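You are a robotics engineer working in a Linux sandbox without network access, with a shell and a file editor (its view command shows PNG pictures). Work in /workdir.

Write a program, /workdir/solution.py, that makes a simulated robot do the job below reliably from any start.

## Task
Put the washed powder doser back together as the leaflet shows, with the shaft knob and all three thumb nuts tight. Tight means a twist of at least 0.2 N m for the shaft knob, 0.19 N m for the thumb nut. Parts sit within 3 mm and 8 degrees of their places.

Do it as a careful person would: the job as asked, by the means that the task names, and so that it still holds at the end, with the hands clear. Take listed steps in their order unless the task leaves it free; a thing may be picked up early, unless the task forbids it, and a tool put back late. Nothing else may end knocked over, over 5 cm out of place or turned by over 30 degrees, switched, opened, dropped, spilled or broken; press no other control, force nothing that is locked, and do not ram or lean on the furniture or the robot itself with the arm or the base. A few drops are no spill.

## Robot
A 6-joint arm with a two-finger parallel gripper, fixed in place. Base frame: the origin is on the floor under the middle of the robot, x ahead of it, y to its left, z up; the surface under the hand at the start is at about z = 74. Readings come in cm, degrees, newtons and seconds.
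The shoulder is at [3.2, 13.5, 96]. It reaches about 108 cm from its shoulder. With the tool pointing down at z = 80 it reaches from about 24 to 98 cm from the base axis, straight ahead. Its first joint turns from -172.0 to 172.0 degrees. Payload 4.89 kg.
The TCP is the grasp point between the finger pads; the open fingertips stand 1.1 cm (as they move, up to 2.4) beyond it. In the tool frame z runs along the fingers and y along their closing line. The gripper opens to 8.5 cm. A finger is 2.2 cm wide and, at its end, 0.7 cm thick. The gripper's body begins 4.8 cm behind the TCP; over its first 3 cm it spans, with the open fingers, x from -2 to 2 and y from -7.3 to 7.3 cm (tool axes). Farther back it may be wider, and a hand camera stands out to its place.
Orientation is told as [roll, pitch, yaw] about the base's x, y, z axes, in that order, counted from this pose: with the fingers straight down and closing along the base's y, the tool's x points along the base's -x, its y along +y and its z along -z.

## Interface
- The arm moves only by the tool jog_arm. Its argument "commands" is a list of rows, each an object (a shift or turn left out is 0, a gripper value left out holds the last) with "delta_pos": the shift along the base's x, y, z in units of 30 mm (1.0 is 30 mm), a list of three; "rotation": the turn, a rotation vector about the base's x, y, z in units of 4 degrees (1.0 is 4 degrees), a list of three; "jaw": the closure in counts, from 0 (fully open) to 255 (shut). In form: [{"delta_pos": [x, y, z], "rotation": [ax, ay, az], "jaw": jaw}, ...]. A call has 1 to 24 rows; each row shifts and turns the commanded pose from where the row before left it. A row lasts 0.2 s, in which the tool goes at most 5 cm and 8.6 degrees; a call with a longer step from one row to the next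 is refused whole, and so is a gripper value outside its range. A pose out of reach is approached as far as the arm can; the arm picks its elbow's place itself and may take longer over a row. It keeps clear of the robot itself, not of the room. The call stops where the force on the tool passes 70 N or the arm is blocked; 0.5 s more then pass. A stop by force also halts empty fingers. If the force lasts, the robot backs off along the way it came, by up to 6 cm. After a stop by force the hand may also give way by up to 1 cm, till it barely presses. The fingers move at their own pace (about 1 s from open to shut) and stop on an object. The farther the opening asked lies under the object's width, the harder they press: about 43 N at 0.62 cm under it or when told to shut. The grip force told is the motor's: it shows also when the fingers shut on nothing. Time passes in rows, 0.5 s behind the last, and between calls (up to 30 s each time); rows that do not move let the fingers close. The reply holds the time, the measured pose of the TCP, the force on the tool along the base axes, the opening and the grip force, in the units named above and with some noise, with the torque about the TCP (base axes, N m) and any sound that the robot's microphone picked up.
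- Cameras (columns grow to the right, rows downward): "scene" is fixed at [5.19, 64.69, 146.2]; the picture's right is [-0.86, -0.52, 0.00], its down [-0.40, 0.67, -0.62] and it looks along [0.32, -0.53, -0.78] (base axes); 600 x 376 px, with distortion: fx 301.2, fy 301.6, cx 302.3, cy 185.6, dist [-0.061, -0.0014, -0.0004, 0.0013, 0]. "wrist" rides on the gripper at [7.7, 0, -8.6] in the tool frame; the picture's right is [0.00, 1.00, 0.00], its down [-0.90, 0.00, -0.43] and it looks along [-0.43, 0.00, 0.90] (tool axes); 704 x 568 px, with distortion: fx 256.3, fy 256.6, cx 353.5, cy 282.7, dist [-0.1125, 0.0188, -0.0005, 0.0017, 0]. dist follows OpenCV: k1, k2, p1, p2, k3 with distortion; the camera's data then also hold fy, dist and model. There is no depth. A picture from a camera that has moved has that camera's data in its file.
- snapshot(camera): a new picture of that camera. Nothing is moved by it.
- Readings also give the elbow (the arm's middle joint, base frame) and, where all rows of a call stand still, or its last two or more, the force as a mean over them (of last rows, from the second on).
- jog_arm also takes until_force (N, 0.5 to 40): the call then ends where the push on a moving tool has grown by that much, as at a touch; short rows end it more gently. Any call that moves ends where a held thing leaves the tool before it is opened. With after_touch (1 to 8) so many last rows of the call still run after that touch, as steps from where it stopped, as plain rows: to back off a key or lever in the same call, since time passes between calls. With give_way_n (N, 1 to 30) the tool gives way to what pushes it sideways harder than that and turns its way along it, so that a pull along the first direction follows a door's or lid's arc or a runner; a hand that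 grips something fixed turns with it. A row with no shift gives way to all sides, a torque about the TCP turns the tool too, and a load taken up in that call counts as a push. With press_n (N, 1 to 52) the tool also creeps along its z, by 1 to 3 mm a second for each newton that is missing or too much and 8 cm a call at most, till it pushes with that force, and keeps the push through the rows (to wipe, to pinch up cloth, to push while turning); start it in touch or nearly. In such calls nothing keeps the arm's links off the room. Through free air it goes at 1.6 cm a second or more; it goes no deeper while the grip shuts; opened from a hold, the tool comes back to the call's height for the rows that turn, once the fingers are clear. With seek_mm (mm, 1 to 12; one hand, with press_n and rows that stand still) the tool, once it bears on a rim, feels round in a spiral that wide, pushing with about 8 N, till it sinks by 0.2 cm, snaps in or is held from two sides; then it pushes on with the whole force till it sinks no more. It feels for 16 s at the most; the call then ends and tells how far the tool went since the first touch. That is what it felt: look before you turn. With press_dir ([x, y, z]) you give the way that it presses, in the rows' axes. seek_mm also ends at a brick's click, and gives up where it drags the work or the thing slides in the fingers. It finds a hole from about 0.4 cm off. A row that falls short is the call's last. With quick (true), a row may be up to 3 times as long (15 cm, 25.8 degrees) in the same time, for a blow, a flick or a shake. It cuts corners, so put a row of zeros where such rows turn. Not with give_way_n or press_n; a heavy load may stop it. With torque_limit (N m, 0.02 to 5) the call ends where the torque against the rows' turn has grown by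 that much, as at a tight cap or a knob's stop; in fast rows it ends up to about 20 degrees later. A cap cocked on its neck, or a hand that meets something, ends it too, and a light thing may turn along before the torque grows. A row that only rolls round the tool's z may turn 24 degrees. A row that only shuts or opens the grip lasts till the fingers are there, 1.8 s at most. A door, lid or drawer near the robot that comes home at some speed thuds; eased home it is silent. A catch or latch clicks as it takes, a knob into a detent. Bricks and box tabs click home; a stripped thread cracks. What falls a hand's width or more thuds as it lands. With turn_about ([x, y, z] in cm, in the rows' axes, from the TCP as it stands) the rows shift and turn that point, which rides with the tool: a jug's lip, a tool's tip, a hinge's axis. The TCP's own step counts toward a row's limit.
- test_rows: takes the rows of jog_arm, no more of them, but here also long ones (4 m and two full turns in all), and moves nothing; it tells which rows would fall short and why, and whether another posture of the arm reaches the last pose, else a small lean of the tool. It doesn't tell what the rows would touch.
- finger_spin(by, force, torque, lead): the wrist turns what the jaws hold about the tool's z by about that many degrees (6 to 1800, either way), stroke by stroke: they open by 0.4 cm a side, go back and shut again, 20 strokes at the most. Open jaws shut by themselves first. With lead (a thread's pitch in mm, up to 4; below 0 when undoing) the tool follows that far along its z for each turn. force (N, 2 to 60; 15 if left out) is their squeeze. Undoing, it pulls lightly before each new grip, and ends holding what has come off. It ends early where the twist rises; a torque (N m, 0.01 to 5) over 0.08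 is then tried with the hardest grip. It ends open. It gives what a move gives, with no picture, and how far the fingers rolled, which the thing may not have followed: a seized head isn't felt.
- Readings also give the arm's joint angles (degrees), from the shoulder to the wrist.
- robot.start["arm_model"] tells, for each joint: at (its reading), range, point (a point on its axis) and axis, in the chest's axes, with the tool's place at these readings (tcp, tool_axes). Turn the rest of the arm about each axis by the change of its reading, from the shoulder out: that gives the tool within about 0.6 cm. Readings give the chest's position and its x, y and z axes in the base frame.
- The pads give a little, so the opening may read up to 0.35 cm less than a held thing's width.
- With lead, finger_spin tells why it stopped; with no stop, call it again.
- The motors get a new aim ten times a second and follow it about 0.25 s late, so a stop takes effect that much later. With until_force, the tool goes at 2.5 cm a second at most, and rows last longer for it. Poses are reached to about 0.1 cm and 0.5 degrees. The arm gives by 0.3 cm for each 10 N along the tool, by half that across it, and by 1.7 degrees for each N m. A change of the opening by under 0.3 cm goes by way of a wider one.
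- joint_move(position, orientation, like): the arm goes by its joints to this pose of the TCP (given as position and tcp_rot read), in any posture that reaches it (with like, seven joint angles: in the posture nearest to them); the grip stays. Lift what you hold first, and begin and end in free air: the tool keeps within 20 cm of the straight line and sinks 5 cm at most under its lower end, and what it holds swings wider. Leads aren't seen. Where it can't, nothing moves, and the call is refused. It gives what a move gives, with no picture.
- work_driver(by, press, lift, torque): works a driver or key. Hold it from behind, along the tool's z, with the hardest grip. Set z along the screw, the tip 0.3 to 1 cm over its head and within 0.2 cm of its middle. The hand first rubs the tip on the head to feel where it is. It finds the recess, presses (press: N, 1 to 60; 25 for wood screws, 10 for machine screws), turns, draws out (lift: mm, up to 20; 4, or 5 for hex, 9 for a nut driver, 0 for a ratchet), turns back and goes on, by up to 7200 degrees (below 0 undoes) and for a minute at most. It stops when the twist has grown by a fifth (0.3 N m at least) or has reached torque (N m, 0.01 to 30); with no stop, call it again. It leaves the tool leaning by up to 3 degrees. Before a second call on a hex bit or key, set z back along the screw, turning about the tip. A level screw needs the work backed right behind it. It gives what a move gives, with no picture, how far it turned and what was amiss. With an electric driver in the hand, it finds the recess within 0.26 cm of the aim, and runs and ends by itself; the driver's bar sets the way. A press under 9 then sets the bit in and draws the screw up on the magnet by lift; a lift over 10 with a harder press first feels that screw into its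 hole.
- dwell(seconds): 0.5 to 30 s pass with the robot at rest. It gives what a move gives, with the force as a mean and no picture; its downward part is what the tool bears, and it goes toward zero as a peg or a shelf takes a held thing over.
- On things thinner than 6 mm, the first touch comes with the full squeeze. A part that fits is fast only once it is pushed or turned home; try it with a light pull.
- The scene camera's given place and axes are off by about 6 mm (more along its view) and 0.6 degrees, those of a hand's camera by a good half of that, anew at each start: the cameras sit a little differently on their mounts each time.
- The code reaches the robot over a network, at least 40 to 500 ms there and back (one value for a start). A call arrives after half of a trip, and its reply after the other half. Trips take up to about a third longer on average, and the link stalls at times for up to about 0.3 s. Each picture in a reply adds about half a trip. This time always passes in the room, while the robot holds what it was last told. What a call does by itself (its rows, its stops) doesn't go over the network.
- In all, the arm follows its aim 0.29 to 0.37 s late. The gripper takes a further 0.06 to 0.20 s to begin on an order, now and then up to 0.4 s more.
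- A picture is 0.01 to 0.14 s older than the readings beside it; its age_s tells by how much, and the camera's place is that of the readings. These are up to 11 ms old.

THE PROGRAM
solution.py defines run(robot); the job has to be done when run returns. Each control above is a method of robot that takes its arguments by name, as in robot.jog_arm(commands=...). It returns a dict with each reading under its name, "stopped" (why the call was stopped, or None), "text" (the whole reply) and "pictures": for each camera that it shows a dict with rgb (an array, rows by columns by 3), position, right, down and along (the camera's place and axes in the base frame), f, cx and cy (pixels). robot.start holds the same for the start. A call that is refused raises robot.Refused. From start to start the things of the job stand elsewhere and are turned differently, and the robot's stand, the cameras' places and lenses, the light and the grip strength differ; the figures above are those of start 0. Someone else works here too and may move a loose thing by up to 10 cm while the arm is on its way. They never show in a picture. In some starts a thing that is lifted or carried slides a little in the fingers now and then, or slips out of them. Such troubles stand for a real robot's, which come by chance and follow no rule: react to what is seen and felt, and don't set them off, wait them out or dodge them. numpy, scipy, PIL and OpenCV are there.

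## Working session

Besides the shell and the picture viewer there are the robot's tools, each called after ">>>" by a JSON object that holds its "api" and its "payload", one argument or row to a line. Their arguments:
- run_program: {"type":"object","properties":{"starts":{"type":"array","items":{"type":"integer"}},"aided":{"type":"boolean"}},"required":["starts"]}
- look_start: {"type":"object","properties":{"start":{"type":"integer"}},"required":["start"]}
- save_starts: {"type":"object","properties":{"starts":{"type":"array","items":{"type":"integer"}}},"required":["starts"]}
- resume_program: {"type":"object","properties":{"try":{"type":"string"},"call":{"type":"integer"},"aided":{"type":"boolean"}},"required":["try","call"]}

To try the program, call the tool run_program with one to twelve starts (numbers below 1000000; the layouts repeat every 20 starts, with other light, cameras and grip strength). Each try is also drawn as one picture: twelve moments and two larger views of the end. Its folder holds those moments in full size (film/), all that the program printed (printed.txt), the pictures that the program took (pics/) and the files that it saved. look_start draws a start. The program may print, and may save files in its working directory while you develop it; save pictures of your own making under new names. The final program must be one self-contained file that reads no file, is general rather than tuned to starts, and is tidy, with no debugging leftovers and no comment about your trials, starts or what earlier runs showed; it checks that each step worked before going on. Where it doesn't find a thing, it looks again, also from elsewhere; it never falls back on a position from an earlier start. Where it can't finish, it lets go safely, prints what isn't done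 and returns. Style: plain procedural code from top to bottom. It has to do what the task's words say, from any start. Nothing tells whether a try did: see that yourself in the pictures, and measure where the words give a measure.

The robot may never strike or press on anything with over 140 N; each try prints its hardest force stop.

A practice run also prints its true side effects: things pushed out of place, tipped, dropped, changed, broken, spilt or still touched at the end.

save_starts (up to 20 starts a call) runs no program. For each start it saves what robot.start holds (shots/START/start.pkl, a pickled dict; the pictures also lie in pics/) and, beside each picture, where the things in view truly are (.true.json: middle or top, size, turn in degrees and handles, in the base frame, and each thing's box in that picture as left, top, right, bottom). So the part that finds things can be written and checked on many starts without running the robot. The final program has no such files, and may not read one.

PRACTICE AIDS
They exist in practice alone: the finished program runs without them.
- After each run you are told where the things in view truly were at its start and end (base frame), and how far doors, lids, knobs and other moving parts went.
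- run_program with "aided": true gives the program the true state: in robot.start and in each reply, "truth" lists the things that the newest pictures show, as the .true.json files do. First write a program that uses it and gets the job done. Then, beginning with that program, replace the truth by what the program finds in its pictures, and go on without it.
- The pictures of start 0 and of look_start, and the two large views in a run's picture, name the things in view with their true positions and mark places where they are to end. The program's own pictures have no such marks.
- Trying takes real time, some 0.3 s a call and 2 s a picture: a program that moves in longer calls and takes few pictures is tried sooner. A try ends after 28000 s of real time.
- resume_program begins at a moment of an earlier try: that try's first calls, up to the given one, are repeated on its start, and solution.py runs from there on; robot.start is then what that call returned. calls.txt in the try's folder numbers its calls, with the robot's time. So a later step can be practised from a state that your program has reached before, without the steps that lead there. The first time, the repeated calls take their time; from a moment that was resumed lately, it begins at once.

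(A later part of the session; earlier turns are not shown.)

```bash
cd /workdir; ls; ls src tmp runs; wc -l src/*.py; cat build.sh
```

```text
__pycache__
build.sh
old
pics
runs
shots
solution.py
src
start0
tmp
runs:
002_start1
003_start0
004_start4
005_start4
006_start18
007_start0
007_start1
007_start12
007_start13
007_start15
007_start2
007_start7
007_start8
007_start9
008_start13
008_start4
009_start4
010_start0
010_start13
010_start4
010_start7
011_start0
012_start1
012_start13
012_start15
012_start4
012_start7
012_start9
013_start0
013_start1
013_start10
013_start11
013_start14
013_start16
013_start19
013_start3
013_start5
013_start6

src:
a_core.py
b_pic.py
c_fit.py
d_find.py
e_move.py
f_plan.py
g_seat.py
g_turn.py
h_hand.py
j_search.py
k_fit.py
z_run.py

tmp:
M.pkl
S0.pkl
S1.pkl
S12.pkl
S13.pkl
S15.pkl
S18.pkl
S2.pkl
S7.pkl
S8.pkl
S9.pkl
a.py
bases.pkl
cal.pkl
cat.py
dbg.py
dev.py
geo.py
he4.npy
lib0.py
m2.py
main.py
meas.py
mont.py
o1.txt
o2.txt
sc0.png
sc1.png
show.py
t1.py
t10.py
t11.py
t12.py
t13.py
t14.py
t15.py
t16.py
t17.py
t2.py
t3.py
t4.py
t5.py
t6.py
t7.py
t8.py
t9.py
tr.py
v.png
v2.png
va.png
vb.png
wr0.png
wr1.png
x1.py
x_drop.py
   92 src/a_core.py
  152 src/b_pic.py
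  170 src/c_fit.py
  183 src/d_find.py
  153 src/e_move.py
  241 src/f_plan.py
   43 src/g_seat.py
  102 src/g_turn.py
  146 src/h_hand.py
   25 src/j_search.py
  184 src/k_fit.py
  122 src/z_run.py
 1613 total
#!/bin/bash
# usage: build.sh [extra.py] | build.sh final
cd /workdir
if [ "$1" = final ]; then cat src/*.py | grep -v '#DBG$' > solution.py
else cat src/*.py tmp/dbg.py $1 > solution.py
fi
python3 -m py_compile solution.py
```

```bash
cd /workdir; cat src/a_core.py src/b_pic.py src/c_fit.py
```

```text
"""Assembles the powder doser in the order of its leaflet.

Lengths are in cm, angles in degrees, forces in N. A pose is a pair (place, rotation matrix).
The doser's frame has its origin on the table under the shaft, x away from the label, y to the left.
"""
from itertools import product
from types import SimpleNamespace

import cv2
import numpy as np
from scipy.spatial import Delaunay, cKDTree
from scipy.spatial.transform import Rotation

TABLE = 74.0
UP = np.array([0.0, 0.0, 1.0])
FINGERS_DOWN = np.diag([-1.0, 1.0, -1.0])
CAMERA_IN_TOOL = np.array([7.68, 0.0, -8.58])
CAMERA_SLANT = 25.5
FULL_OPENING = 8.53
SPARE = 0.9

S = SimpleNamespace()


class Hitch(Exception):
    """A step didn't go as planned."""


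# ---------------------------------------------------------------- geometry

def turn(vector):
    return Rotation.from_rotvec(np.radians(vector)).as_matrix()


def turn_vector(R):
    return np.degrees(Rotation.from_matrix(R).as_rotvec())


def about_z(angle):
    return turn([0, 0, angle])


def heading(vector):
    return np.degrees(np.arctan2(vector[1], vector[0]))


def wrap(angle, period=360):
    return (angle + period / 2) % period - period / 2


def unit(vectors):
    return vectors / np.maximum(np.linalg.norm(vectors, axis=-1, keepdims=True), 1e-9)


def apart(a, b):
    return float(np.hypot(a[0] - b[0], a[1] - b[1]))


def tilt_of(R):
    return np.degrees(np.arccos(np.clip(R[2, 2], -1, 1)))


def compose(a, b):
    return a[0] + a[1] @ b[0], a[1] @ b[1]


def invert(a):
    return -a[1].T @ a[0], a[1].T


def place(pose, points):
    return pose[0] + np.asarray(points, float) @ pose[1].T


def level_pose(x, y, z, yaw=0.0):
    return np.array([x, y, z], float), about_z(yaw)


def tool_axes(yaw, lean=0.0):
    """The tool with its camera behind it as seen along yaw, the fingers leaning ahead by lean."""
    return about_z(yaw) @ turn([0, -lean, 0]) @ FINGERS_DOWN


def tip_depth(width):
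    """How far the fingertips stand beyond the TCP at this opening."""
    return 2.4 + 5.715 * (np.sqrt(1 - (width / 11.43 - 0.105) ** 2) - 0.9945)


def box_corners(x, y, z):
    return np.array([[a, b, c] for a in x for b in y for c in z], float)


# ---------------------------------------------------------------- pictures

def make_view(picture, width=None):
    """A picture with what is needed to measure in it; width is the opening, for the wrist camera."""
    view = SimpleNamespace(
        image=np.array(picture["rgb"][:480], np.uint8), width=width, on_wrist=width is not None, maps={},
        origin=np.array(picture["position"], float),
        axes=Rotation.from_matrix(np.c_[picture["right"], picture["down"], picture["along"]]).as_matrix(),
        focal=np.array([picture["f"], picture.get("fy", picture["f"])]),
        centre=np.array([picture["cx"], picture["cy"]]),
        dist=np.array(picture.get("dist", [0] * 5), float))
    if view.on_wrist:
        R = view.axes @ (turn([0, -CAMERA_SLANT, 0]) @ about_z(90)).T
        view.tool = view.origin - R @ CAMERA_IN_TOOL, R
    view.free = free_of_gripper(view)
    view.colour = balanced(view)
    return view


def camera_pose(view, mount=None):
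    if not view.on_wrist:
        return view.origin, view.axes
    mount = S.mount if mount is None else mount
    return view.origin + view.axes @ mount[:3], view.axes @ turn(mount[3:])


def project(view, points, mount=None):
    """Pixels of points; those that the lens can't see come out far off the picture."""
    origin, axes = camera_pose(view, mount)
    q = (points - origin) @ axes
    depth = np.maximum(q[..., 2], 1e-3)
    x, y = q[..., 0] / depth, q[..., 1] / depth
    k1, k2, p1, p2, k3 = view.dist
    r2 = np.minimum(x * x + y * y, 5.0)
    gain = 1 + r2 * (k1 + r2 * (k2 + r2 * k3))
    u = x * gain + 2 * p1 * x * y + p2 * (r2 + 2 * x * x)
    v = y * gain + 2 * p2 * x * y + p1 * (r2 + 2 * y * y)
    return np.clip(np.stack([u, v], -1) * view.focal + view.centre, -5000, 5000)


def on_plane(view, pixels, z):
    """Where the rays through these pixels meet the level z."""
    K = np.array([[view.focal[0], 0, view.centre[0]], [0, view.focal[1], view.centre[1]], [0, 0, 1]])
    flat = cv2.undistortPointsIter(np.array(pixels, float).reshape(-1, 1, 2), K, view.dist, None, None,
                                   (cv2.TERM_CRITERIA_COUNT, 25, 0)).reshape(-1, 2)
    origin, axes = camera_pose(view)
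    rays = np.c_[flat, np.ones(len(flat))] @ axes.T
    return origin + rays * ((z - origin[2]) / np.minimum(rays[:, 2:], -1e-3))


def sample(image, pixels, how=cv2.INTER_LINEAR):
    grid = pixels.reshape(-1, 1, 2) if pixels.ndim == 2 else pixels
    values = cv2.remap(image, grid.astype(np.float32), None, how)
    return values.reshape(pixels.shape[:-1] + image.shape[2:]).astype(np.float32)


def sees(view, pixels):
    return sample(view.free, pixels) > 252


def free_of_gripper(view):
    """255 where the picture shows the room, 0 where it shows the gripper."""
    free = np.full(view.image.shape[:2], 255, np.uint8)
    if view.on_wrist:
        half, tip = view.width / 2, tip_depth(view.width)
        pad = box_corners((-1.1, 1.1), (half - 0.05, half + 0.8), (tip - 4, tip))
        back = box_corners((-1.35, 1.35), (half + 0.4, half + 1.5), (tip - 4, tip - 1.3))
        link = np.r_[box_corners((-2, 2), (half, half + 3.1), (tip - 5.6, tip - 3.7)),
                     box_corners((-2, 2), (0.6, 7.0), (-8.0, -7.0))]
        palm = box_corners((-3.1, 3.1), (0, 4), (-8.0, -6.2))
        for corners in (pad, back, link, palm):
            for side in (1, -1):
                pixels = project(view, place(view.tool, corners * [1, side, 1]))
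                cv2.fillConvexPoly(free, cv2.convexHull(pixels.astype(np.int32)), 0)
    free[[0, -1]] = free[:, [0, -1]] = 0
    margin = 7 if S.calibrated or not view.on_wrist else 27
    return cv2.erode(free, np.ones((margin, margin), np.uint8))


def greenness(colour):
    return (colour[..., 1] - (colour[..., 0] + colour[..., 2]) / 2) / (colour.sum(-1) + 30)


def balanced(view):
    """The picture scaled so that the green table has its usual colour."""
    smooth = cv2.GaussianBlur(view.image.astype(np.float32), (0, 0), 0.7)
    some = smooth[::4, ::4][view.free[::4, ::4] > 0]
    green = greenness(some)
    table = some[(green > 0.035) & (green < 0.16) & (some[:, 1] > 35)]
    gain = np.array([92, 120, 96]) / np.median(table, 0) if len(table) > 200 else 1
    return np.clip(smooth * np.float32(gain) + 0.5, 0, 255).astype(np.uint8)


def plan_grid(middle, half, step):
    """The x, y of a square of cells around middle, as an array of rows by columns by 2."""
    line = np.arange(-half, half + step / 2, step)
    return np.stack(np.meshgrid(middle[0] + line, middle[1] + line), -1)


def plan_view(view, grid, z):
    """The picture laid onto the level z: its colours, and where it shows that level."""
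    pixels = project(view, np.dstack([grid, np.full(grid.shape[:2], z)]))
    return sample(view.colour, pixels), sees(view, pixels)


def ramp(values, low, high):
    return np.clip((values - low) / (high - low), 0, 1).astype(np.float32)


def spread(image, kernel):
    return cv2.filter2D(image.astype(np.float32), -1, kernel.astype(np.float32), borderType=cv2.BORDER_CONSTANT)


def mean_under(values, seen, kernel):
    """The mean of the seen values under a stencil, and the share of the stencil that was seen."""
    share = spread(seen, kernel / kernel.sum())
    return spread(values * seen, kernel / kernel.sum()) / np.maximum(share, 0.05), share


def table_colour(colour):
    green = greenness(colour)
    return (ramp(green, 0.025, 0.05) * ramp(green, 0.2, 0.15) * ramp(colour[..., 1], 20, 40)
            * (colour[..., 1] > 1.05 * colour[..., 0]))


def pale_colour(colour):
    return ramp(greenness(colour), 0.05, 0.025) * ramp(colour.min(-1), 70, 100)


def spot_doser(view, middle, half):
    """The best match for the doser's pale plate on the green table: its score and rough pose."""
    step = 0.5
    grid = plan_grid(middle, half, step)
    colour, seen = plan_view(view, grid, TABLE + 4)
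    pale, table, light = pale_colour(colour), table_colour(colour), np.log(colour.sum(-1) + 30)
    stencil = plan_grid((0, 0), 19, step)
    radius = np.linalg.norm(stencil, axis=-1)
    inner, _ = mean_under(light, seen, (radius > 5) & (radius < 7))
    outer, _ = mean_under(light, seen, (radius > 7.6) & (radius < 8.5))
    best = 0, None
    for yaw in range(0, 180, 5):
        u, v = np.moveaxis(np.abs(stencil @ about_z(yaw)[:2, :2]), -1, 0)
        outside = np.maximum(u - 8.5, v - 12.5)
        plate, share = mean_under(pale, seen, outside < -0.3)
        border, _ = mean_under(table, seen, (outside > 0.3) & (outside < 2.5))
        score = plate ** 2 * border * ramp(share, 0.3, 0.9) * (0.5 + 0.5 * ramp(inner - outer, 0, 0.15))
        cell = np.unravel_index(score.argmax(), score.shape)
        if score[cell] > best[0]:
            best = float(score[cell]), level_pose(*grid[cell], TABLE, yaw)
    return best


# ---------------------------------------------------------------- shapes, and fitting them to pictures

# Colour mixes that are high on a thing and low beside it; ANY takes every change of colour.
ANY, LIGHT, DARK, PALE = (0, 0, 0), (0.6, 0.6, 0.6), (-0.6, -0.6, -0.6), (0.9, -0.2, 0.9)
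BLUE, RED, YELLOW, GREEN = (-0.6, -0.5, 1.1), (1.1, -0.7, -0.3), (1.0, 0.1, -1.1), (-1.4, 1.2, -0.2)


def wall_edges(points, normals, low, high, mix):
    """The top and foot of an upright wall, in rows: a point, the normals of its two faces, the colour mix."""
    ones = np.ones((len(points), 1))
    return np.r_[np.c_[points, high * ones, normals, 0 * ones, ones * UP, ones * mix],
                 np.c_[points, low * ones, normals, 0 * ones, -ones * UP, ones * mix]]


def circle(radius, low, high, mix, at=(0, 0), hole=False):
    angles = np.linspace(0, 2 * np.pi, int(16 + 11 * radius), endpoint=False)
    normals = np.c_[np.cos(angles), np.sin(angles)]
    return wall_edges(at + radius * normals, -normals if hole else normals, low, high, mix)


def polygon(corners, low, high, mix, hole=False, gap=0.5):
    corners, rows = np.array(corners, float), []
    sides = np.roll(corners, -1, 0) - corners
    normals = unit(sides[:, ::-1] * [1, -1]) * (-1 if hole else 1)
    for corner, side, normal, before in zip(corners, sides, normals, np.roll(normals, 1, 0)):
        count = max(2, int(np.linalg.norm(side) / gap))
        steps = (np.arange(count)[:, None] + 1) / (count + 1)
        rows.append(wall_edges(corner + steps * side, np.tile(normal, (count, 1)), low, high, mix))
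        if not hole:
            rows += [np.r_[corner, z, normal, 0, before, 0, mix] for z in np.arange(low + gap, high - gap / 2, gap)]
    return np.vstack(rows)


def rectangle(half_x, half_y):
    return [(half_x, -half_y), (half_x, half_y), (-half_x, half_y), (-half_x, -half_y)]


def six_round(radius, first=0):
    return [radius * about_z(first + 60 * k)[:2, 0] for k in range(6)]


def star(low, high):
    angles = np.linspace(0, 2 * np.pi, 48, endpoint=False)
    points = (1.5 + 0.14 * np.cos(6 * angles))[:, None] * np.c_[np.cos(angles), np.sin(angles)]
    along = unit(np.roll(points, -1, 0) - np.roll(points, 1, 0))
    return wall_edges(points, np.c_[along[:, 1], -along[:, 0]], low, high, DARK)


def marking(corners, at, R, mix):
    """A flat figure on a face, in rows: a point, the face's normal, the way out of the figure, the colour mix."""
    points, out, face, mixes = np.split(polygon(corners, 0, 0, mix, gap=0.25), 4, axis=1)
    return np.c_[place((at, R), points), face @ R.T, out @ R.T, mixes][face[:, 2] > 0]


def shape(*outlines, posts=(), marks=()):
    """posts are round columns (x, y, radius, foot, top) whose sides show as lines."""
    return SimpleNamespace(edges=np.vstack(outlines), posts=posts, marks=np.vstack([np.empty((0, 12)), *marks]))


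POCKETS = six_round(4.8)
WIPER_POST, BRIDGE_POSTS, HOPPER_SEAT = (-4.0, 10.0), ((4.8, 10.0), (4.8, -10.0)), (4.8, 0.0)
WIPER_HOLE = -3.05
BRIDGE_RIM = [(11.6, -1.4), (11.6, 1.4), (10.8, 2.2), (-10.8, 2.2),
              (-11.6, 1.4), (-11.6, -1.4), (-10.8, -2.2), (10.8, -2.2)]

SHAPES = {
    "doser": shape(polygon(rectangle(8.5, 12.5), 3.9, 3.9, PALE), circle(7.37, 4.5, 4.5, LIGHT),
                   posts=[(*WIPER_POST, 1.0, 5.5, 10), *[(*at, 0.8, 5.5, 11) for at in BRIDGE_POSTS]]),
    "white disc": shape(circle(7.2, 0.05, 0.97, PALE), *[circle(1.645, 0.1, 0.9, PALE, at, True) for at in POCKETS]),
    "blue disc": shape(circle(7.2, 0.1, 0.75, BLUE), *[circle(1.645, 0.2, 0.7, BLUE, at, True) for at in POCKETS]),
    "ring": shape(circle(1.6, 0.12, 1.17, RED), circle(0.94, 1.17, 1.17, RED, hole=True)),
    "sleeve": shape(circle(1.6, 4.57, 4.57, LIGHT), circle(1.37, 4.57, 4.57, LIGHT, hole=True)),
    "knob": shape(star(1.0, 2.05)),
    "nut": shape(circle(1.2, 0.44, 1.57, YELLOW)),
    "wiper": shape(polygon(rectangle(4.35, 1.1), 0, 1.2, GREEN, gap=0.25), marks=[
        marking(six_round(0.8, 30), (WIPER_HOLE, 0, 1.2), np.eye(3), DARK),
        marking(six_round(0.8, 30), (WIPER_HOLE, 0, 0), turn([180, 0, 0]), DARK),
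        *[marking(rectangle(1.8, 0.6), (2.2, 0.15 * side, -0.6), turn([-90 * side, 0, 0]), DARK) for side in (1, -1)]]),
    "bridge": shape(polygon(BRIDGE_RIM, 0.95, 0.95, PALE), circle(1.67, 0.8, 0.95, PALE, hole=True),
                    *[circle(0.47, 0.9, 0.9, PALE, (x, 0), True) for x in (-10, 10)]),
    "hopper": shape(circle(4.6, 11.3, 11.3, PALE), circle(4.28, 11.3, 11.3, LIGHT, hole=True)),
    "screen": shape(circle(4.2, 0.43, 0.5, PALE)),
    "lid": shape(circle(4.7, 0.72, 0.98, YELLOW)),
}


def visible_edges(view, form, pose, mount):
    """The points of the shape's silhouette in its own frame, with their pixels, normals and colour mixes."""
    eye = place(invert(pose), camera_pose(view, mount)[0])
    points, first, second, _ = np.split(form.edges, 4, axis=1)
    grazing = ((eye - points) * first).sum(1) * ((eye - points) * second).sum(1) < 0
    facing = (unit(eye - form.marks[:, :3]) * form.marks[:, 3:6]).sum(1) > 0.55
    points, first, second, mix = np.split(np.r_[form.edges[grazing], form.marks[facing]], 4, axis=1)
    normal, along = first + second, unit(np.cross(first, second))
    normal[grazing.sum():] = second[grazing.sum():]
    for x, y, radius, low, high in form.posts:
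        toward = eye[:2] - (x, y)
        for side in (1, -1):
            out = about_z(heading(toward) + side * np.degrees(np.arccos(min(1, radius / apart(eye, (x, y))))))[:, 0]
            line = np.array([(x, y, z) + radius * out for z in np.arange(low, high, 0.15)])
            points, normal = np.r_[points, line], np.r_[normal, 0 * line + out]
            along, mix = np.r_[along, 0 * line + UP], np.r_[mix, 0 * line]
    pixels = project(view, place(pose, points), mount)
    way = project(view, place(pose, points + 0.02 * along), mount) - pixels
    across = unit(np.c_[way[:, 1], -way[:, 0]])
    opening = project(view, place(pose, points + 0.02 * normal), mount) - pixels
    across *= np.where((across * opening).sum(1, keepdims=True) < 0, -1, 1)
    seen = sees(view, pixels)
    return points[seen], pixels[seen], across[seen], mix[seen]


def edge_offsets(view, pixels, across, mix, reach):
    """How far along each normal the best edge lies, in pixels, and how strong it is."""
    steps = np.arange(-reach - 1, reach + 1.01, 0.5)
    line = pixels[:, None] + steps[None, :, None] * across[:, None]
    side = 0.7 * np.c_[across[:, 1], -across[:, 0]][:, None]
    colour = (sample(view.image, line + side, cv2.INTER_CUBIC) + sample(view.image, line - side, cv2.INTER_CUBIC)) / 2
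    drop = colour[:, :-2] - colour[:, 2:]
    strength = np.where(mix.any(1)[:, None], (drop * mix[:, None]).sum(2), np.linalg.norm(drop, axis=2))
    before, here, after = strength[:, :-2], strength[:, 1:-1], strength[:, 2:]
    peaks = np.where((here >= before) & (here > after), here, 0)
    best = np.arange(len(pixels)), (peaks * np.exp(-0.5 * (steps[2:-2] / reach) ** 2)).argmax(1)
    bend = np.minimum(before[best] - 2 * here[best] + after[best], -1e-6)
    return steps[2:-2][best[1]] + np.clip(0.25 * (before[best] - after[best]) / bend, -0.3, 0.3), peaks[best]


def nudged(pose, change):
    return pose[0] + change[:3], turn(change[3:6]) @ pose[1]


ON_TABLE, FREE = (1, 1, 0, 0, 0, 10), (1, 1, 1, 10, 10, 10)


def fit(views, form, pose, slack=ON_TABLE, reaches=(5, 3, 2, 1.5), mount_slack=(0,) * 6):
    """Moves the pose (and the camera on its mount) till the shape's edges lie on those in the pictures.

    slack is how far each of the three shifts and three turns may be off. Returns the pose, the mount,
    the share of the edge points in view that found their edge, and their number.
    """
    sigma = np.r_[slack, mount_slack, 0.3].astype(float)
    state, loose = np.zeros(13), np.flatnonzero(sigma)

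    def misses(x):
        now, mount = nudged(pose, x), S.mount + x[6:12]
        return np.concatenate([((project(view, place(now, points), mount) - goals) * across).sum(1) + x[12]
                               for view, points, goals, across in pairs])

    for reach in reaches:
        pairs, weights = [], []
        for view in views:
            points, pixels, across, mix = visible_edges(view, form, nudged(pose, state), S.mount + state[6:12])
            if len(points):
                offsets, strength = edge_offsets(view, pixels, across, mix, reach)
                pairs.append((view, points, pixels + offsets[:, None] * across, across))
                weights.append(ramp(strength, 3, 12))
        if not pairs:
            return pose, S.mount, 0.0, 0
        weights = np.concatenate(weights)
        miss = misses(state)
        slopes = np.stack([(misses(state + 1e-3 * np.eye(13)[k]) - miss) / 1e-3 for k in loose], 1)
        change = np.zeros(len(loose))
        for scale in reach * np.array([1, 0.6, 0.4, 0.3, 0.25, 0.25]):
            trust = weights / (1 + ((miss + slopes @ change) / scale) ** 2) ** 2
            normal = slopes.T @ (slopes * trust[:, None]) + np.diag(sigma[loose] ** -2.0)
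            change = -np.linalg.solve(normal, slopes.T @ (trust * miss) + state[loose] / sigma[loose] ** 2)
        state[loose] += change
    support = float(np.mean(weights * (np.abs(misses(state)) < 0.8)))
    return nudged(pose, state), S.mount + state[6:12], support, len(weights)
```

```bash
cd /workdir; cat src/d_find.py src/e_move.py
```

```text
# ---------------------------------------------------------------- finding the parts

def hue_band(low, high, least):
    def measure(colour):
        hue, saturation, value = np.moveaxis(cv2.cvtColor(colour, cv2.COLOR_RGB2HSV), -1, 0)
        inside = np.abs(wrap(hue - (low + high) / 2)) < (high - low) / 2
        return inside * ramp(saturation, least - 0.1, least + 0.1) * ramp(value, 30, 50)
    return measure


def black_colour(colour):
    return ramp(colour.max(-1), 55, 35)


def holder_colour(colour):
    return ramp(colour.max(-1), 110, 90) * ramp(greenness(colour), 0.045, 0.025)


def bright_line(colour):
    light = np.log(colour[..., 0] + colour[..., 2] + 30)
    return ramp(light - cv2.GaussianBlur(light, (0, 0), 2.5), 0, 0.15)


COLOURS = {"table": table_colour, "pale": pale_colour, "black": black_colour, "holder": holder_colour,
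           "line": bright_line, "blue": hue_band(195, 235, 0.25), "red": hue_band(-20, 20, 0.45),
           "yellow": hue_band(30, 65, 0.38), "green": hue_band(122, 160, 0.5)}

COUNTS = {"lid": 1, "blue disc": 1, "white disc": 1, "screen": 1, "bridge": 1, "wiper": 1,
          "ring": 1, "nut": 3, "sleeve": 6, "hopper": 1, "knob": 1}
SIDES = {"white disc": 6, "blue disc": 6, "knob": 6, "bridge": 2, "wiper": 1}

# The room that a part takes on the table: all within FEET of its CORES.
FEET = {"lid": 4.7, "blue disc": 7.2, "white disc": 7.2, "screen": 4.2, "bridge": 2.2, "wiper": 0.8,
        "ring": 1.6, "nut": 1.2, "sleeve": 1.6, "hopper": 1.8, "knob": 1.5}
CORES = {**{kind: [(0, 0, 0)] for kind in FEET}, "bridge": [(x, 0, 0) for x in range(-9, 10)],
         "wiper": [(x, 0, 0) for x in range(-3, 4)]}

# For each round part: its colour, and the height and radii of a ring that has this colour all round.
RINGS = {"lid": ("yellow", 0.95, 2.5, 4.5), "blue disc": ("blue", 0.8, 6.5, 7.1),
         "white disc": ("pale", 1.0, 6.5, 7.1), "hopper": ("line", 11.55, 4.3, 4.7),
         "screen": ("pale", 0.3, 2.0, 4.1), "ring": ("red", 1.2, 1.0, 1.55), "nut": ("yellow", 1.5, 0.5, 1.15),
         "sleeve": ("line", 4.6, 1.38, 1.62), "knob": ("black", 2.0, 0.5, 1.35)}


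def table_view(view):
    """The view without what the doser's plate hides."""
    rows, columns = view.free.shape
    pixels, free = 8.0 * np.stack(np.meshgrid(range(columns // 8 + 2), range(rows // 8 + 2)), -1), view.free
    for z in (3.1, 3.9):
        local = place(invert(S.base), on_plane(view, pixels, TABLE + z))
        outside = (np.abs(local[:, :2]) - (8.6, 12.6)).max(1).reshape(pixels.shape[:2])
        free = free * (cv2.warpAffine(outside, 8.0 * np.eye(2, 3), (columns, rows)) > 0)
    return SimpleNamespace(**{**vars(view), "free": free})


def fused(views, grid, z, colour):
    """How much each cell of the level z has this colour, over all views, and where any of them shows it."""
    coarse = grid[0, 0] + 8 * (grid[:len(grid) // 8 + 2, :len(grid) // 8 + 2] - grid[0, 0])
    points = np.dstack([coarse, np.full(coarse.shape[:2], z)])
    total = weight = 0
    for view in views:
        if colour not in view.maps:
            view.maps[colour] = (255 * COLOURS[colour](view.colour.astype(np.float32))).astype(np.uint8)
        nearness = (30 / np.linalg.norm(points - view.origin, axis=-1)) ** 3
        fine = cv2.warpAffine(np.dstack([project(view, points), nearness]).astype(np.float32),
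                              8.0 * np.eye(2, 3), grid.shape[:2])
        share = sees(view, fine[..., :2]) * fine[..., 2]
        total, weight = total + sample(view.maps[colour], fine[..., :2]) * share, weight + share
    return total / np.maximum(255 * weight, 1e-6), weight > 0


def peaks_of(score, grid, least, spacing, most=12):
    score, found = score.copy(), []
    while len(found) < most and score.max() > least:
        cell = np.unravel_index(score.argmax(), score.shape)
        found.append((float(score[cell]), cell))
        score[np.linalg.norm(grid - grid[cell], axis=-1) < spacing] = 0
    return found


def on_green(views, grid, radius):
    """Near 1 where a thing of this radius would be surrounded by the table."""
    step = grid[0, 1, 0] - grid[0, 0, 0]
    table, seen = fused(views, grid, TABLE, "table")
    far = np.linalg.norm(plan_grid((0, 0), radius + 4, step), axis=-1)
    return ramp(mean_under(table, seen, (far > radius + 0.5) & (far < radius + 4))[0], 0.2, 0.4)


def spot_round(kind, views, middle, half):
    colour, height, inner, outer = RINGS[kind]
    step, least = (0.15, 0.15 if kind == "hopper" else 0.3) if colour == "line" else (0.25, 0.5)
    grid = plan_grid(middle, half, step)
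    values, seen = fused(views, grid, TABLE + height, colour)
    stencil = plan_grid((0, 0), step * round((outer + 1.6) / step), step)
    far, sector = np.linalg.norm(stencil, axis=-1), np.degrees(np.arctan2(stencil[..., 1], stencil[..., 0])) // 60
    band = (far >= inner) & (far <= outer)
    sixths = np.sort([mean_under(values, seen, band & (sector == k))[0] for k in range(-3, 3)], axis=0)
    beside, _ = mean_under(values, seen, (far > outer + 0.5) & (far < outer + 1.5))
    score = (sixths[:3].mean(0) - beside) * on_green(views, grid, outer)
    return [(value, level_pose(*grid[cell], TABLE)) for value, cell in peaks_of(score, grid, least, outer)]


def spot_bridge(views, middle, half):
    grid, stencil = plan_grid(middle, half, 0.5), plan_grid((0, 0), 13.5, 0.5)
    values, seen = fused(views, grid, TABLE + 1, "pale")
    scores = []
    for yaw in range(0, 180, 4):
        u, v = np.moveaxis(np.abs(stencil @ about_z(yaw)[:2, :2]), -1, 0)
        outside = np.maximum(u - 11.6, v - 2.2)
        inside, share = mean_under(values, seen, outside < 0)
        beside, _ = mean_under(values, seen, (outside > 0.2) & (outside < 1.4))
        scores.append((inside - beside) * ramp(share, 0.1, 0.6))
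    score, turned = np.max(scores, 0) * on_green(views, grid, 6), np.argmax(scores, 0)
    return [(value, level_pose(*grid[cell], TABLE, 4 * turned[cell]))
            for value, cell in peaks_of(score, grid, 0.4, 8, 3)]


def spot_wiper(views, middle, half):
    grid = plan_grid(middle, half, 0.25)
    values, _ = fused(views, grid, TABLE + 2.2, "green")
    score = 3 * cv2.GaussianBlur(values, (0, 0), 8) * on_green(views, grid, 4)
    found = []
    for value, cell in peaks_of(score, grid, 0.25, 8, 3):
        near = (np.linalg.norm(grid - grid[cell], axis=-1) < 8) & (values > 0.2)
        _, axes = np.linalg.eigh(np.cov(grid[near].T, aweights=values[near]))
        ends = np.percentile(grid[near] @ axes, [3, 97], axis=0)
        found.append((value, level_pose(*(axes @ ends.mean(0)), TABLE, heading(axes[:, 1]))))
    return found


def spot(kind, views, middle, half):
    """Rough places where a part of this kind seems to stand, the likeliest first, each with its score."""
    if kind in RINGS:
        return spot_round(kind, views, middle, half)
    return (spot_bridge if kind == "bridge" else spot_wiper)(views, middle, half)


def showing(views, point, most):
    """The nearest of the views that show this point."""
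    shown = [view for view in views if sees(view, project(view, point[None]))[0]]
    return sorted(shown, key=lambda view: np.linalg.norm(view.origin - point))[:most]


def table_slack(kind):
    return {"wiper": FREE, "hopper": (1, 1, 0.5, 0, 0, 0)}.get(kind, ON_TABLE)


def measure(kind, views, rough):
    """The exact pose of a part that was spotted, and the support that the pictures give it."""
    views, guesses = showing(views, rough[0] + UP, 4), [rough]
    if SIDES.get(kind) == 6:
        guesses = [compose(rough, level_pose(0, 0, 0, yaw)) for yaw in (0, 15, 30, 45)]
    if kind == "wiper":
        lies = [((0, 0, 1.0), (0, -13, 0)), ((0, 0, 1.6), (0, 0, 0)), ((0, 0.6, 1.3), (90, 0, 0)),
                ((0, -0.6, 1.3), (-90, 0, 0))]
        guesses = [compose(compose(rough, level_pose(0, 0, 0, yaw)), (np.array(at), turn(roll)))
                   for yaw in (0, 180) for at, roll in lies]
    fits = [fit(views, SHAPES[kind], guess, table_slack(kind), (8, 5, 3, 2, 1.5)) for guess in guesses]
    pose, _, support, _ = max(fits, key=lambda result: result[2])
    return pose, support


def overlap(kind, pose, other):
    """Whether a part in this pose would stand inside the other."""
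    core, others = place(pose, CORES[kind]), place(other.pose, CORES[other.kind])
    return np.linalg.norm(core[:, None, :2] - others[:, :2], axis=-1).min() < FEET[kind] + FEET[other.kind] - 0.5


def find_parts(views, middle, half):
    """Adds the parts that are still missed, and that these views show, to the loose ones."""
    views = [table_view(view) for view in views]
    for kind in COUNTS:
        for _, rough in spot(kind, views, middle, half) if missed(kind) else ():
            if missed(kind) and not any(overlap(kind, rough, part) for part in S.loose):
                pose, support = measure(kind, views, rough)
                if support > 0.5 and not any(overlap(kind, pose, part) for part in S.loose):
                    S.loose.append(SimpleNamespace(kind=kind, pose=pose, slack=table_slack(kind)))


def missed(kind):
    return COUNTS[kind] - sum(part.kind == kind for part in S.loose + S.fitted + [S.held] if part)


# ---------------------------------------------------------------- the arm

def note(reply):
    S.p = np.array(reply["position"], float)
    S.R = Rotation.from_euler("xyz", reply["tcp_rot"], degrees=True).as_matrix() @ FINGERS_DOWN
    S.width, S.force, S.joints = reply["width"], np.array(reply["ft_force"], float), reply["joint angles"]
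    S.reply = reply
    return reply["stopped"]


def aim_anew():
    S.aim, S.checks = (S.p, S.R), np.ones(6)


def jog(rows, **options):
    """Runs the rows and keeps count of the commanded pose; returns why they were stopped, or None."""
    for first in range(0, len(rows), 24):
        stopped = note(S.robot.jog_arm(commands=rows[first:first + 24], **options))
        for step in rows[first:first + 24]:
            S.aim = nudged(S.aim, np.r_[step["delta_pos"], step["rotation"]] * (3, 3, 3, 4, 4, 4))
        if stopped or "press_n" in options or "give_way_n" in options:
            aim_anew()
        if stopped:
            return stopped
    return None


def steady():
    """Sets the count of the commanded pose right by a reading in free air, which scatters around it."""
    error = np.r_[S.p - S.aim[0], turn_vector(S.R @ S.aim[1].T)]
    log("steady", error.round(2), S.checks[:3])  #DBG
    if np.abs(error[:3]).max() > 1 or np.abs(error[3:]).max() > 3:
        aim_anew()
    else:
        S.checks = np.minimum(S.checks + 1, 8)
        S.aim = nudged(S.aim, np.clip(error, -0.25, 0.25) / S.checks)


def row(shift=(0, 0, 0), rotation=(0, 0, 0)):
    return {"delta_pos": [float(a) / 3 for a in shift], "rotation": [float(a) / 4 for a in rotation]}


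def jaw_row(width):
    return {**row(), "jaw": int(np.clip(round((FULL_OPENING - width) * 30), 0, 255))}


def open_to(width):
    if abs(S.width - width) > 0.1:
        jog([jaw_row(width)])


def wrist_joints(p, R):
    """Where the three joints of the wrist are in this pose, from the hand to the forearm."""
    wrist = p - 24.2 * R[:, 2]
    offset = wrist - S.pivot
    across = about_z(heading(offset) - np.degrees(np.arcsin(13.3 / max(np.hypot(*offset[:2]), 14))))[:, 1]
    middle = wrist - 10 * unit(np.cross(R[:, 2], across))
    return np.array([wrist, middle, middle - 13.3 * across])


def yaw_of(R):
    """The tool's yaw, its lean left aside."""
    M = R @ FINGERS_DOWN
    return np.degrees(np.arctan2(M[1, 0] - M[0, 1], M[0, 0] + M[1, 1]))


def twist(p, R):
    """How far the last joint is from its middle in this pose."""
    joints = wrist_joints(p, R)
    return heading((joints[1] - joints[0]) @ R)


def stretch(p, R):
    """The distance from shoulder to wrist in this pose; the straight arm spans 81.7."""
    return float(np.linalg.norm(wrist_joints(p, R)[2] - S.pivot))


def reachable(p, R):
    return 19 < stretch(p, R) < 81 and abs(twist(p, R)) < 166


def pulled_in(pose):
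    """The pose, drawn toward the robot till it is in reach."""
    p, R = pose
    while stretch(p, R) > 81 and apart(p, S.pivot) > 40:
        p = p + 0.3 * unit((S.pivot - p) * [1, 1, 0])
    return p, R


def above(pose, height):
    return pose[0] + height * UP, pose[1]


def backed(tool, distance):
    return tool[0] - distance * tool[1][:, 2], tool[1]


def poses_between(start, end, step):
    """The way from pose to pose: round the robot's column, and with the last joint inside its range."""
    (p0, R0), (p1, R1) = start, end
    a0, a1 = p0 - S.pivot, p1 - S.pivot
    swing = wrap(heading(a1) - heading(a0))
    yaw0, yaw1 = yaw_of(R0), yaw_of(R1)
    spin = wrap(yaw1 - yaw0)
    spin += 360 * round((twist(p1, R1) - twist(p0, R0) + swing - spin) / 360)
    lean0 = about_z(-yaw0) @ R0
    lean = turn_vector(about_z(-yaw1) @ R1 @ lean0.T)
    count = max(1, int(np.ceil(max(np.linalg.norm(p1 - p0) * (1 + abs(swing) / 500) / step,
                                   (abs(spin) + np.linalg.norm(lean)) / 8))))
    poses = []
    for t in np.linspace(0, 1, count + 1):
        p = p0 + t * (p1 - p0)
        if abs(swing) > 40:
            p = S.pivot + about_z(swing * t) @ (a0 + t * (about_z(-swing) @ a1 - a0))
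        poses.append((p, about_z(yaw0 + spin * t) @ turn(lean * t) @ lean0))
    return poses


def rows_between(start, end, step):
    poses = poses_between(start, end, step)
    return [row(b[0] - a[0], turn_vector(b[1] @ a[1].T)) for a, b in zip(poses, poses[1:])]


def move(*poses, step=4.0, rest=0):
    """Goes through the poses, pausing at each corner."""
    rows, last = [], S.aim
    for pose in poses:
        rows += ([row()] if rows else []) + rows_between(last, pose, step)
        last = pose
    stopped = jog(rows + [row()] * rest)
    if stopped:
        raise Hitch(f"the arm was {stopped}")


def advance(way, length, force, pace=0.5):
    """Goes this way by length, or till it meets this force; tells whether it did."""
    count, (p, R), checks = max(1, int(np.ceil(length / pace))), S.aim, S.checks
    stopped = jog([row(way * length / count)] * count, until_force=force)
    if stopped:
        S.aim, S.checks = (p + way * ((S.p - p) @ way), R), np.where(np.abs(np.r_[way, 0, 0, 0]) > 0.3, 1, checks)
    return bool(stopped)


def look():
    return make_view(S.robot.snapshot(camera="wrist")["pictures"]["wrist"], S.width)


def camera_at(point, yaw, lean=0.0):
    """The tool pose that puts the camera at this point."""
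    R = tool_axes(yaw, lean)
    return np.array(point, float) - R @ CAMERA_IN_TOOL, R
```

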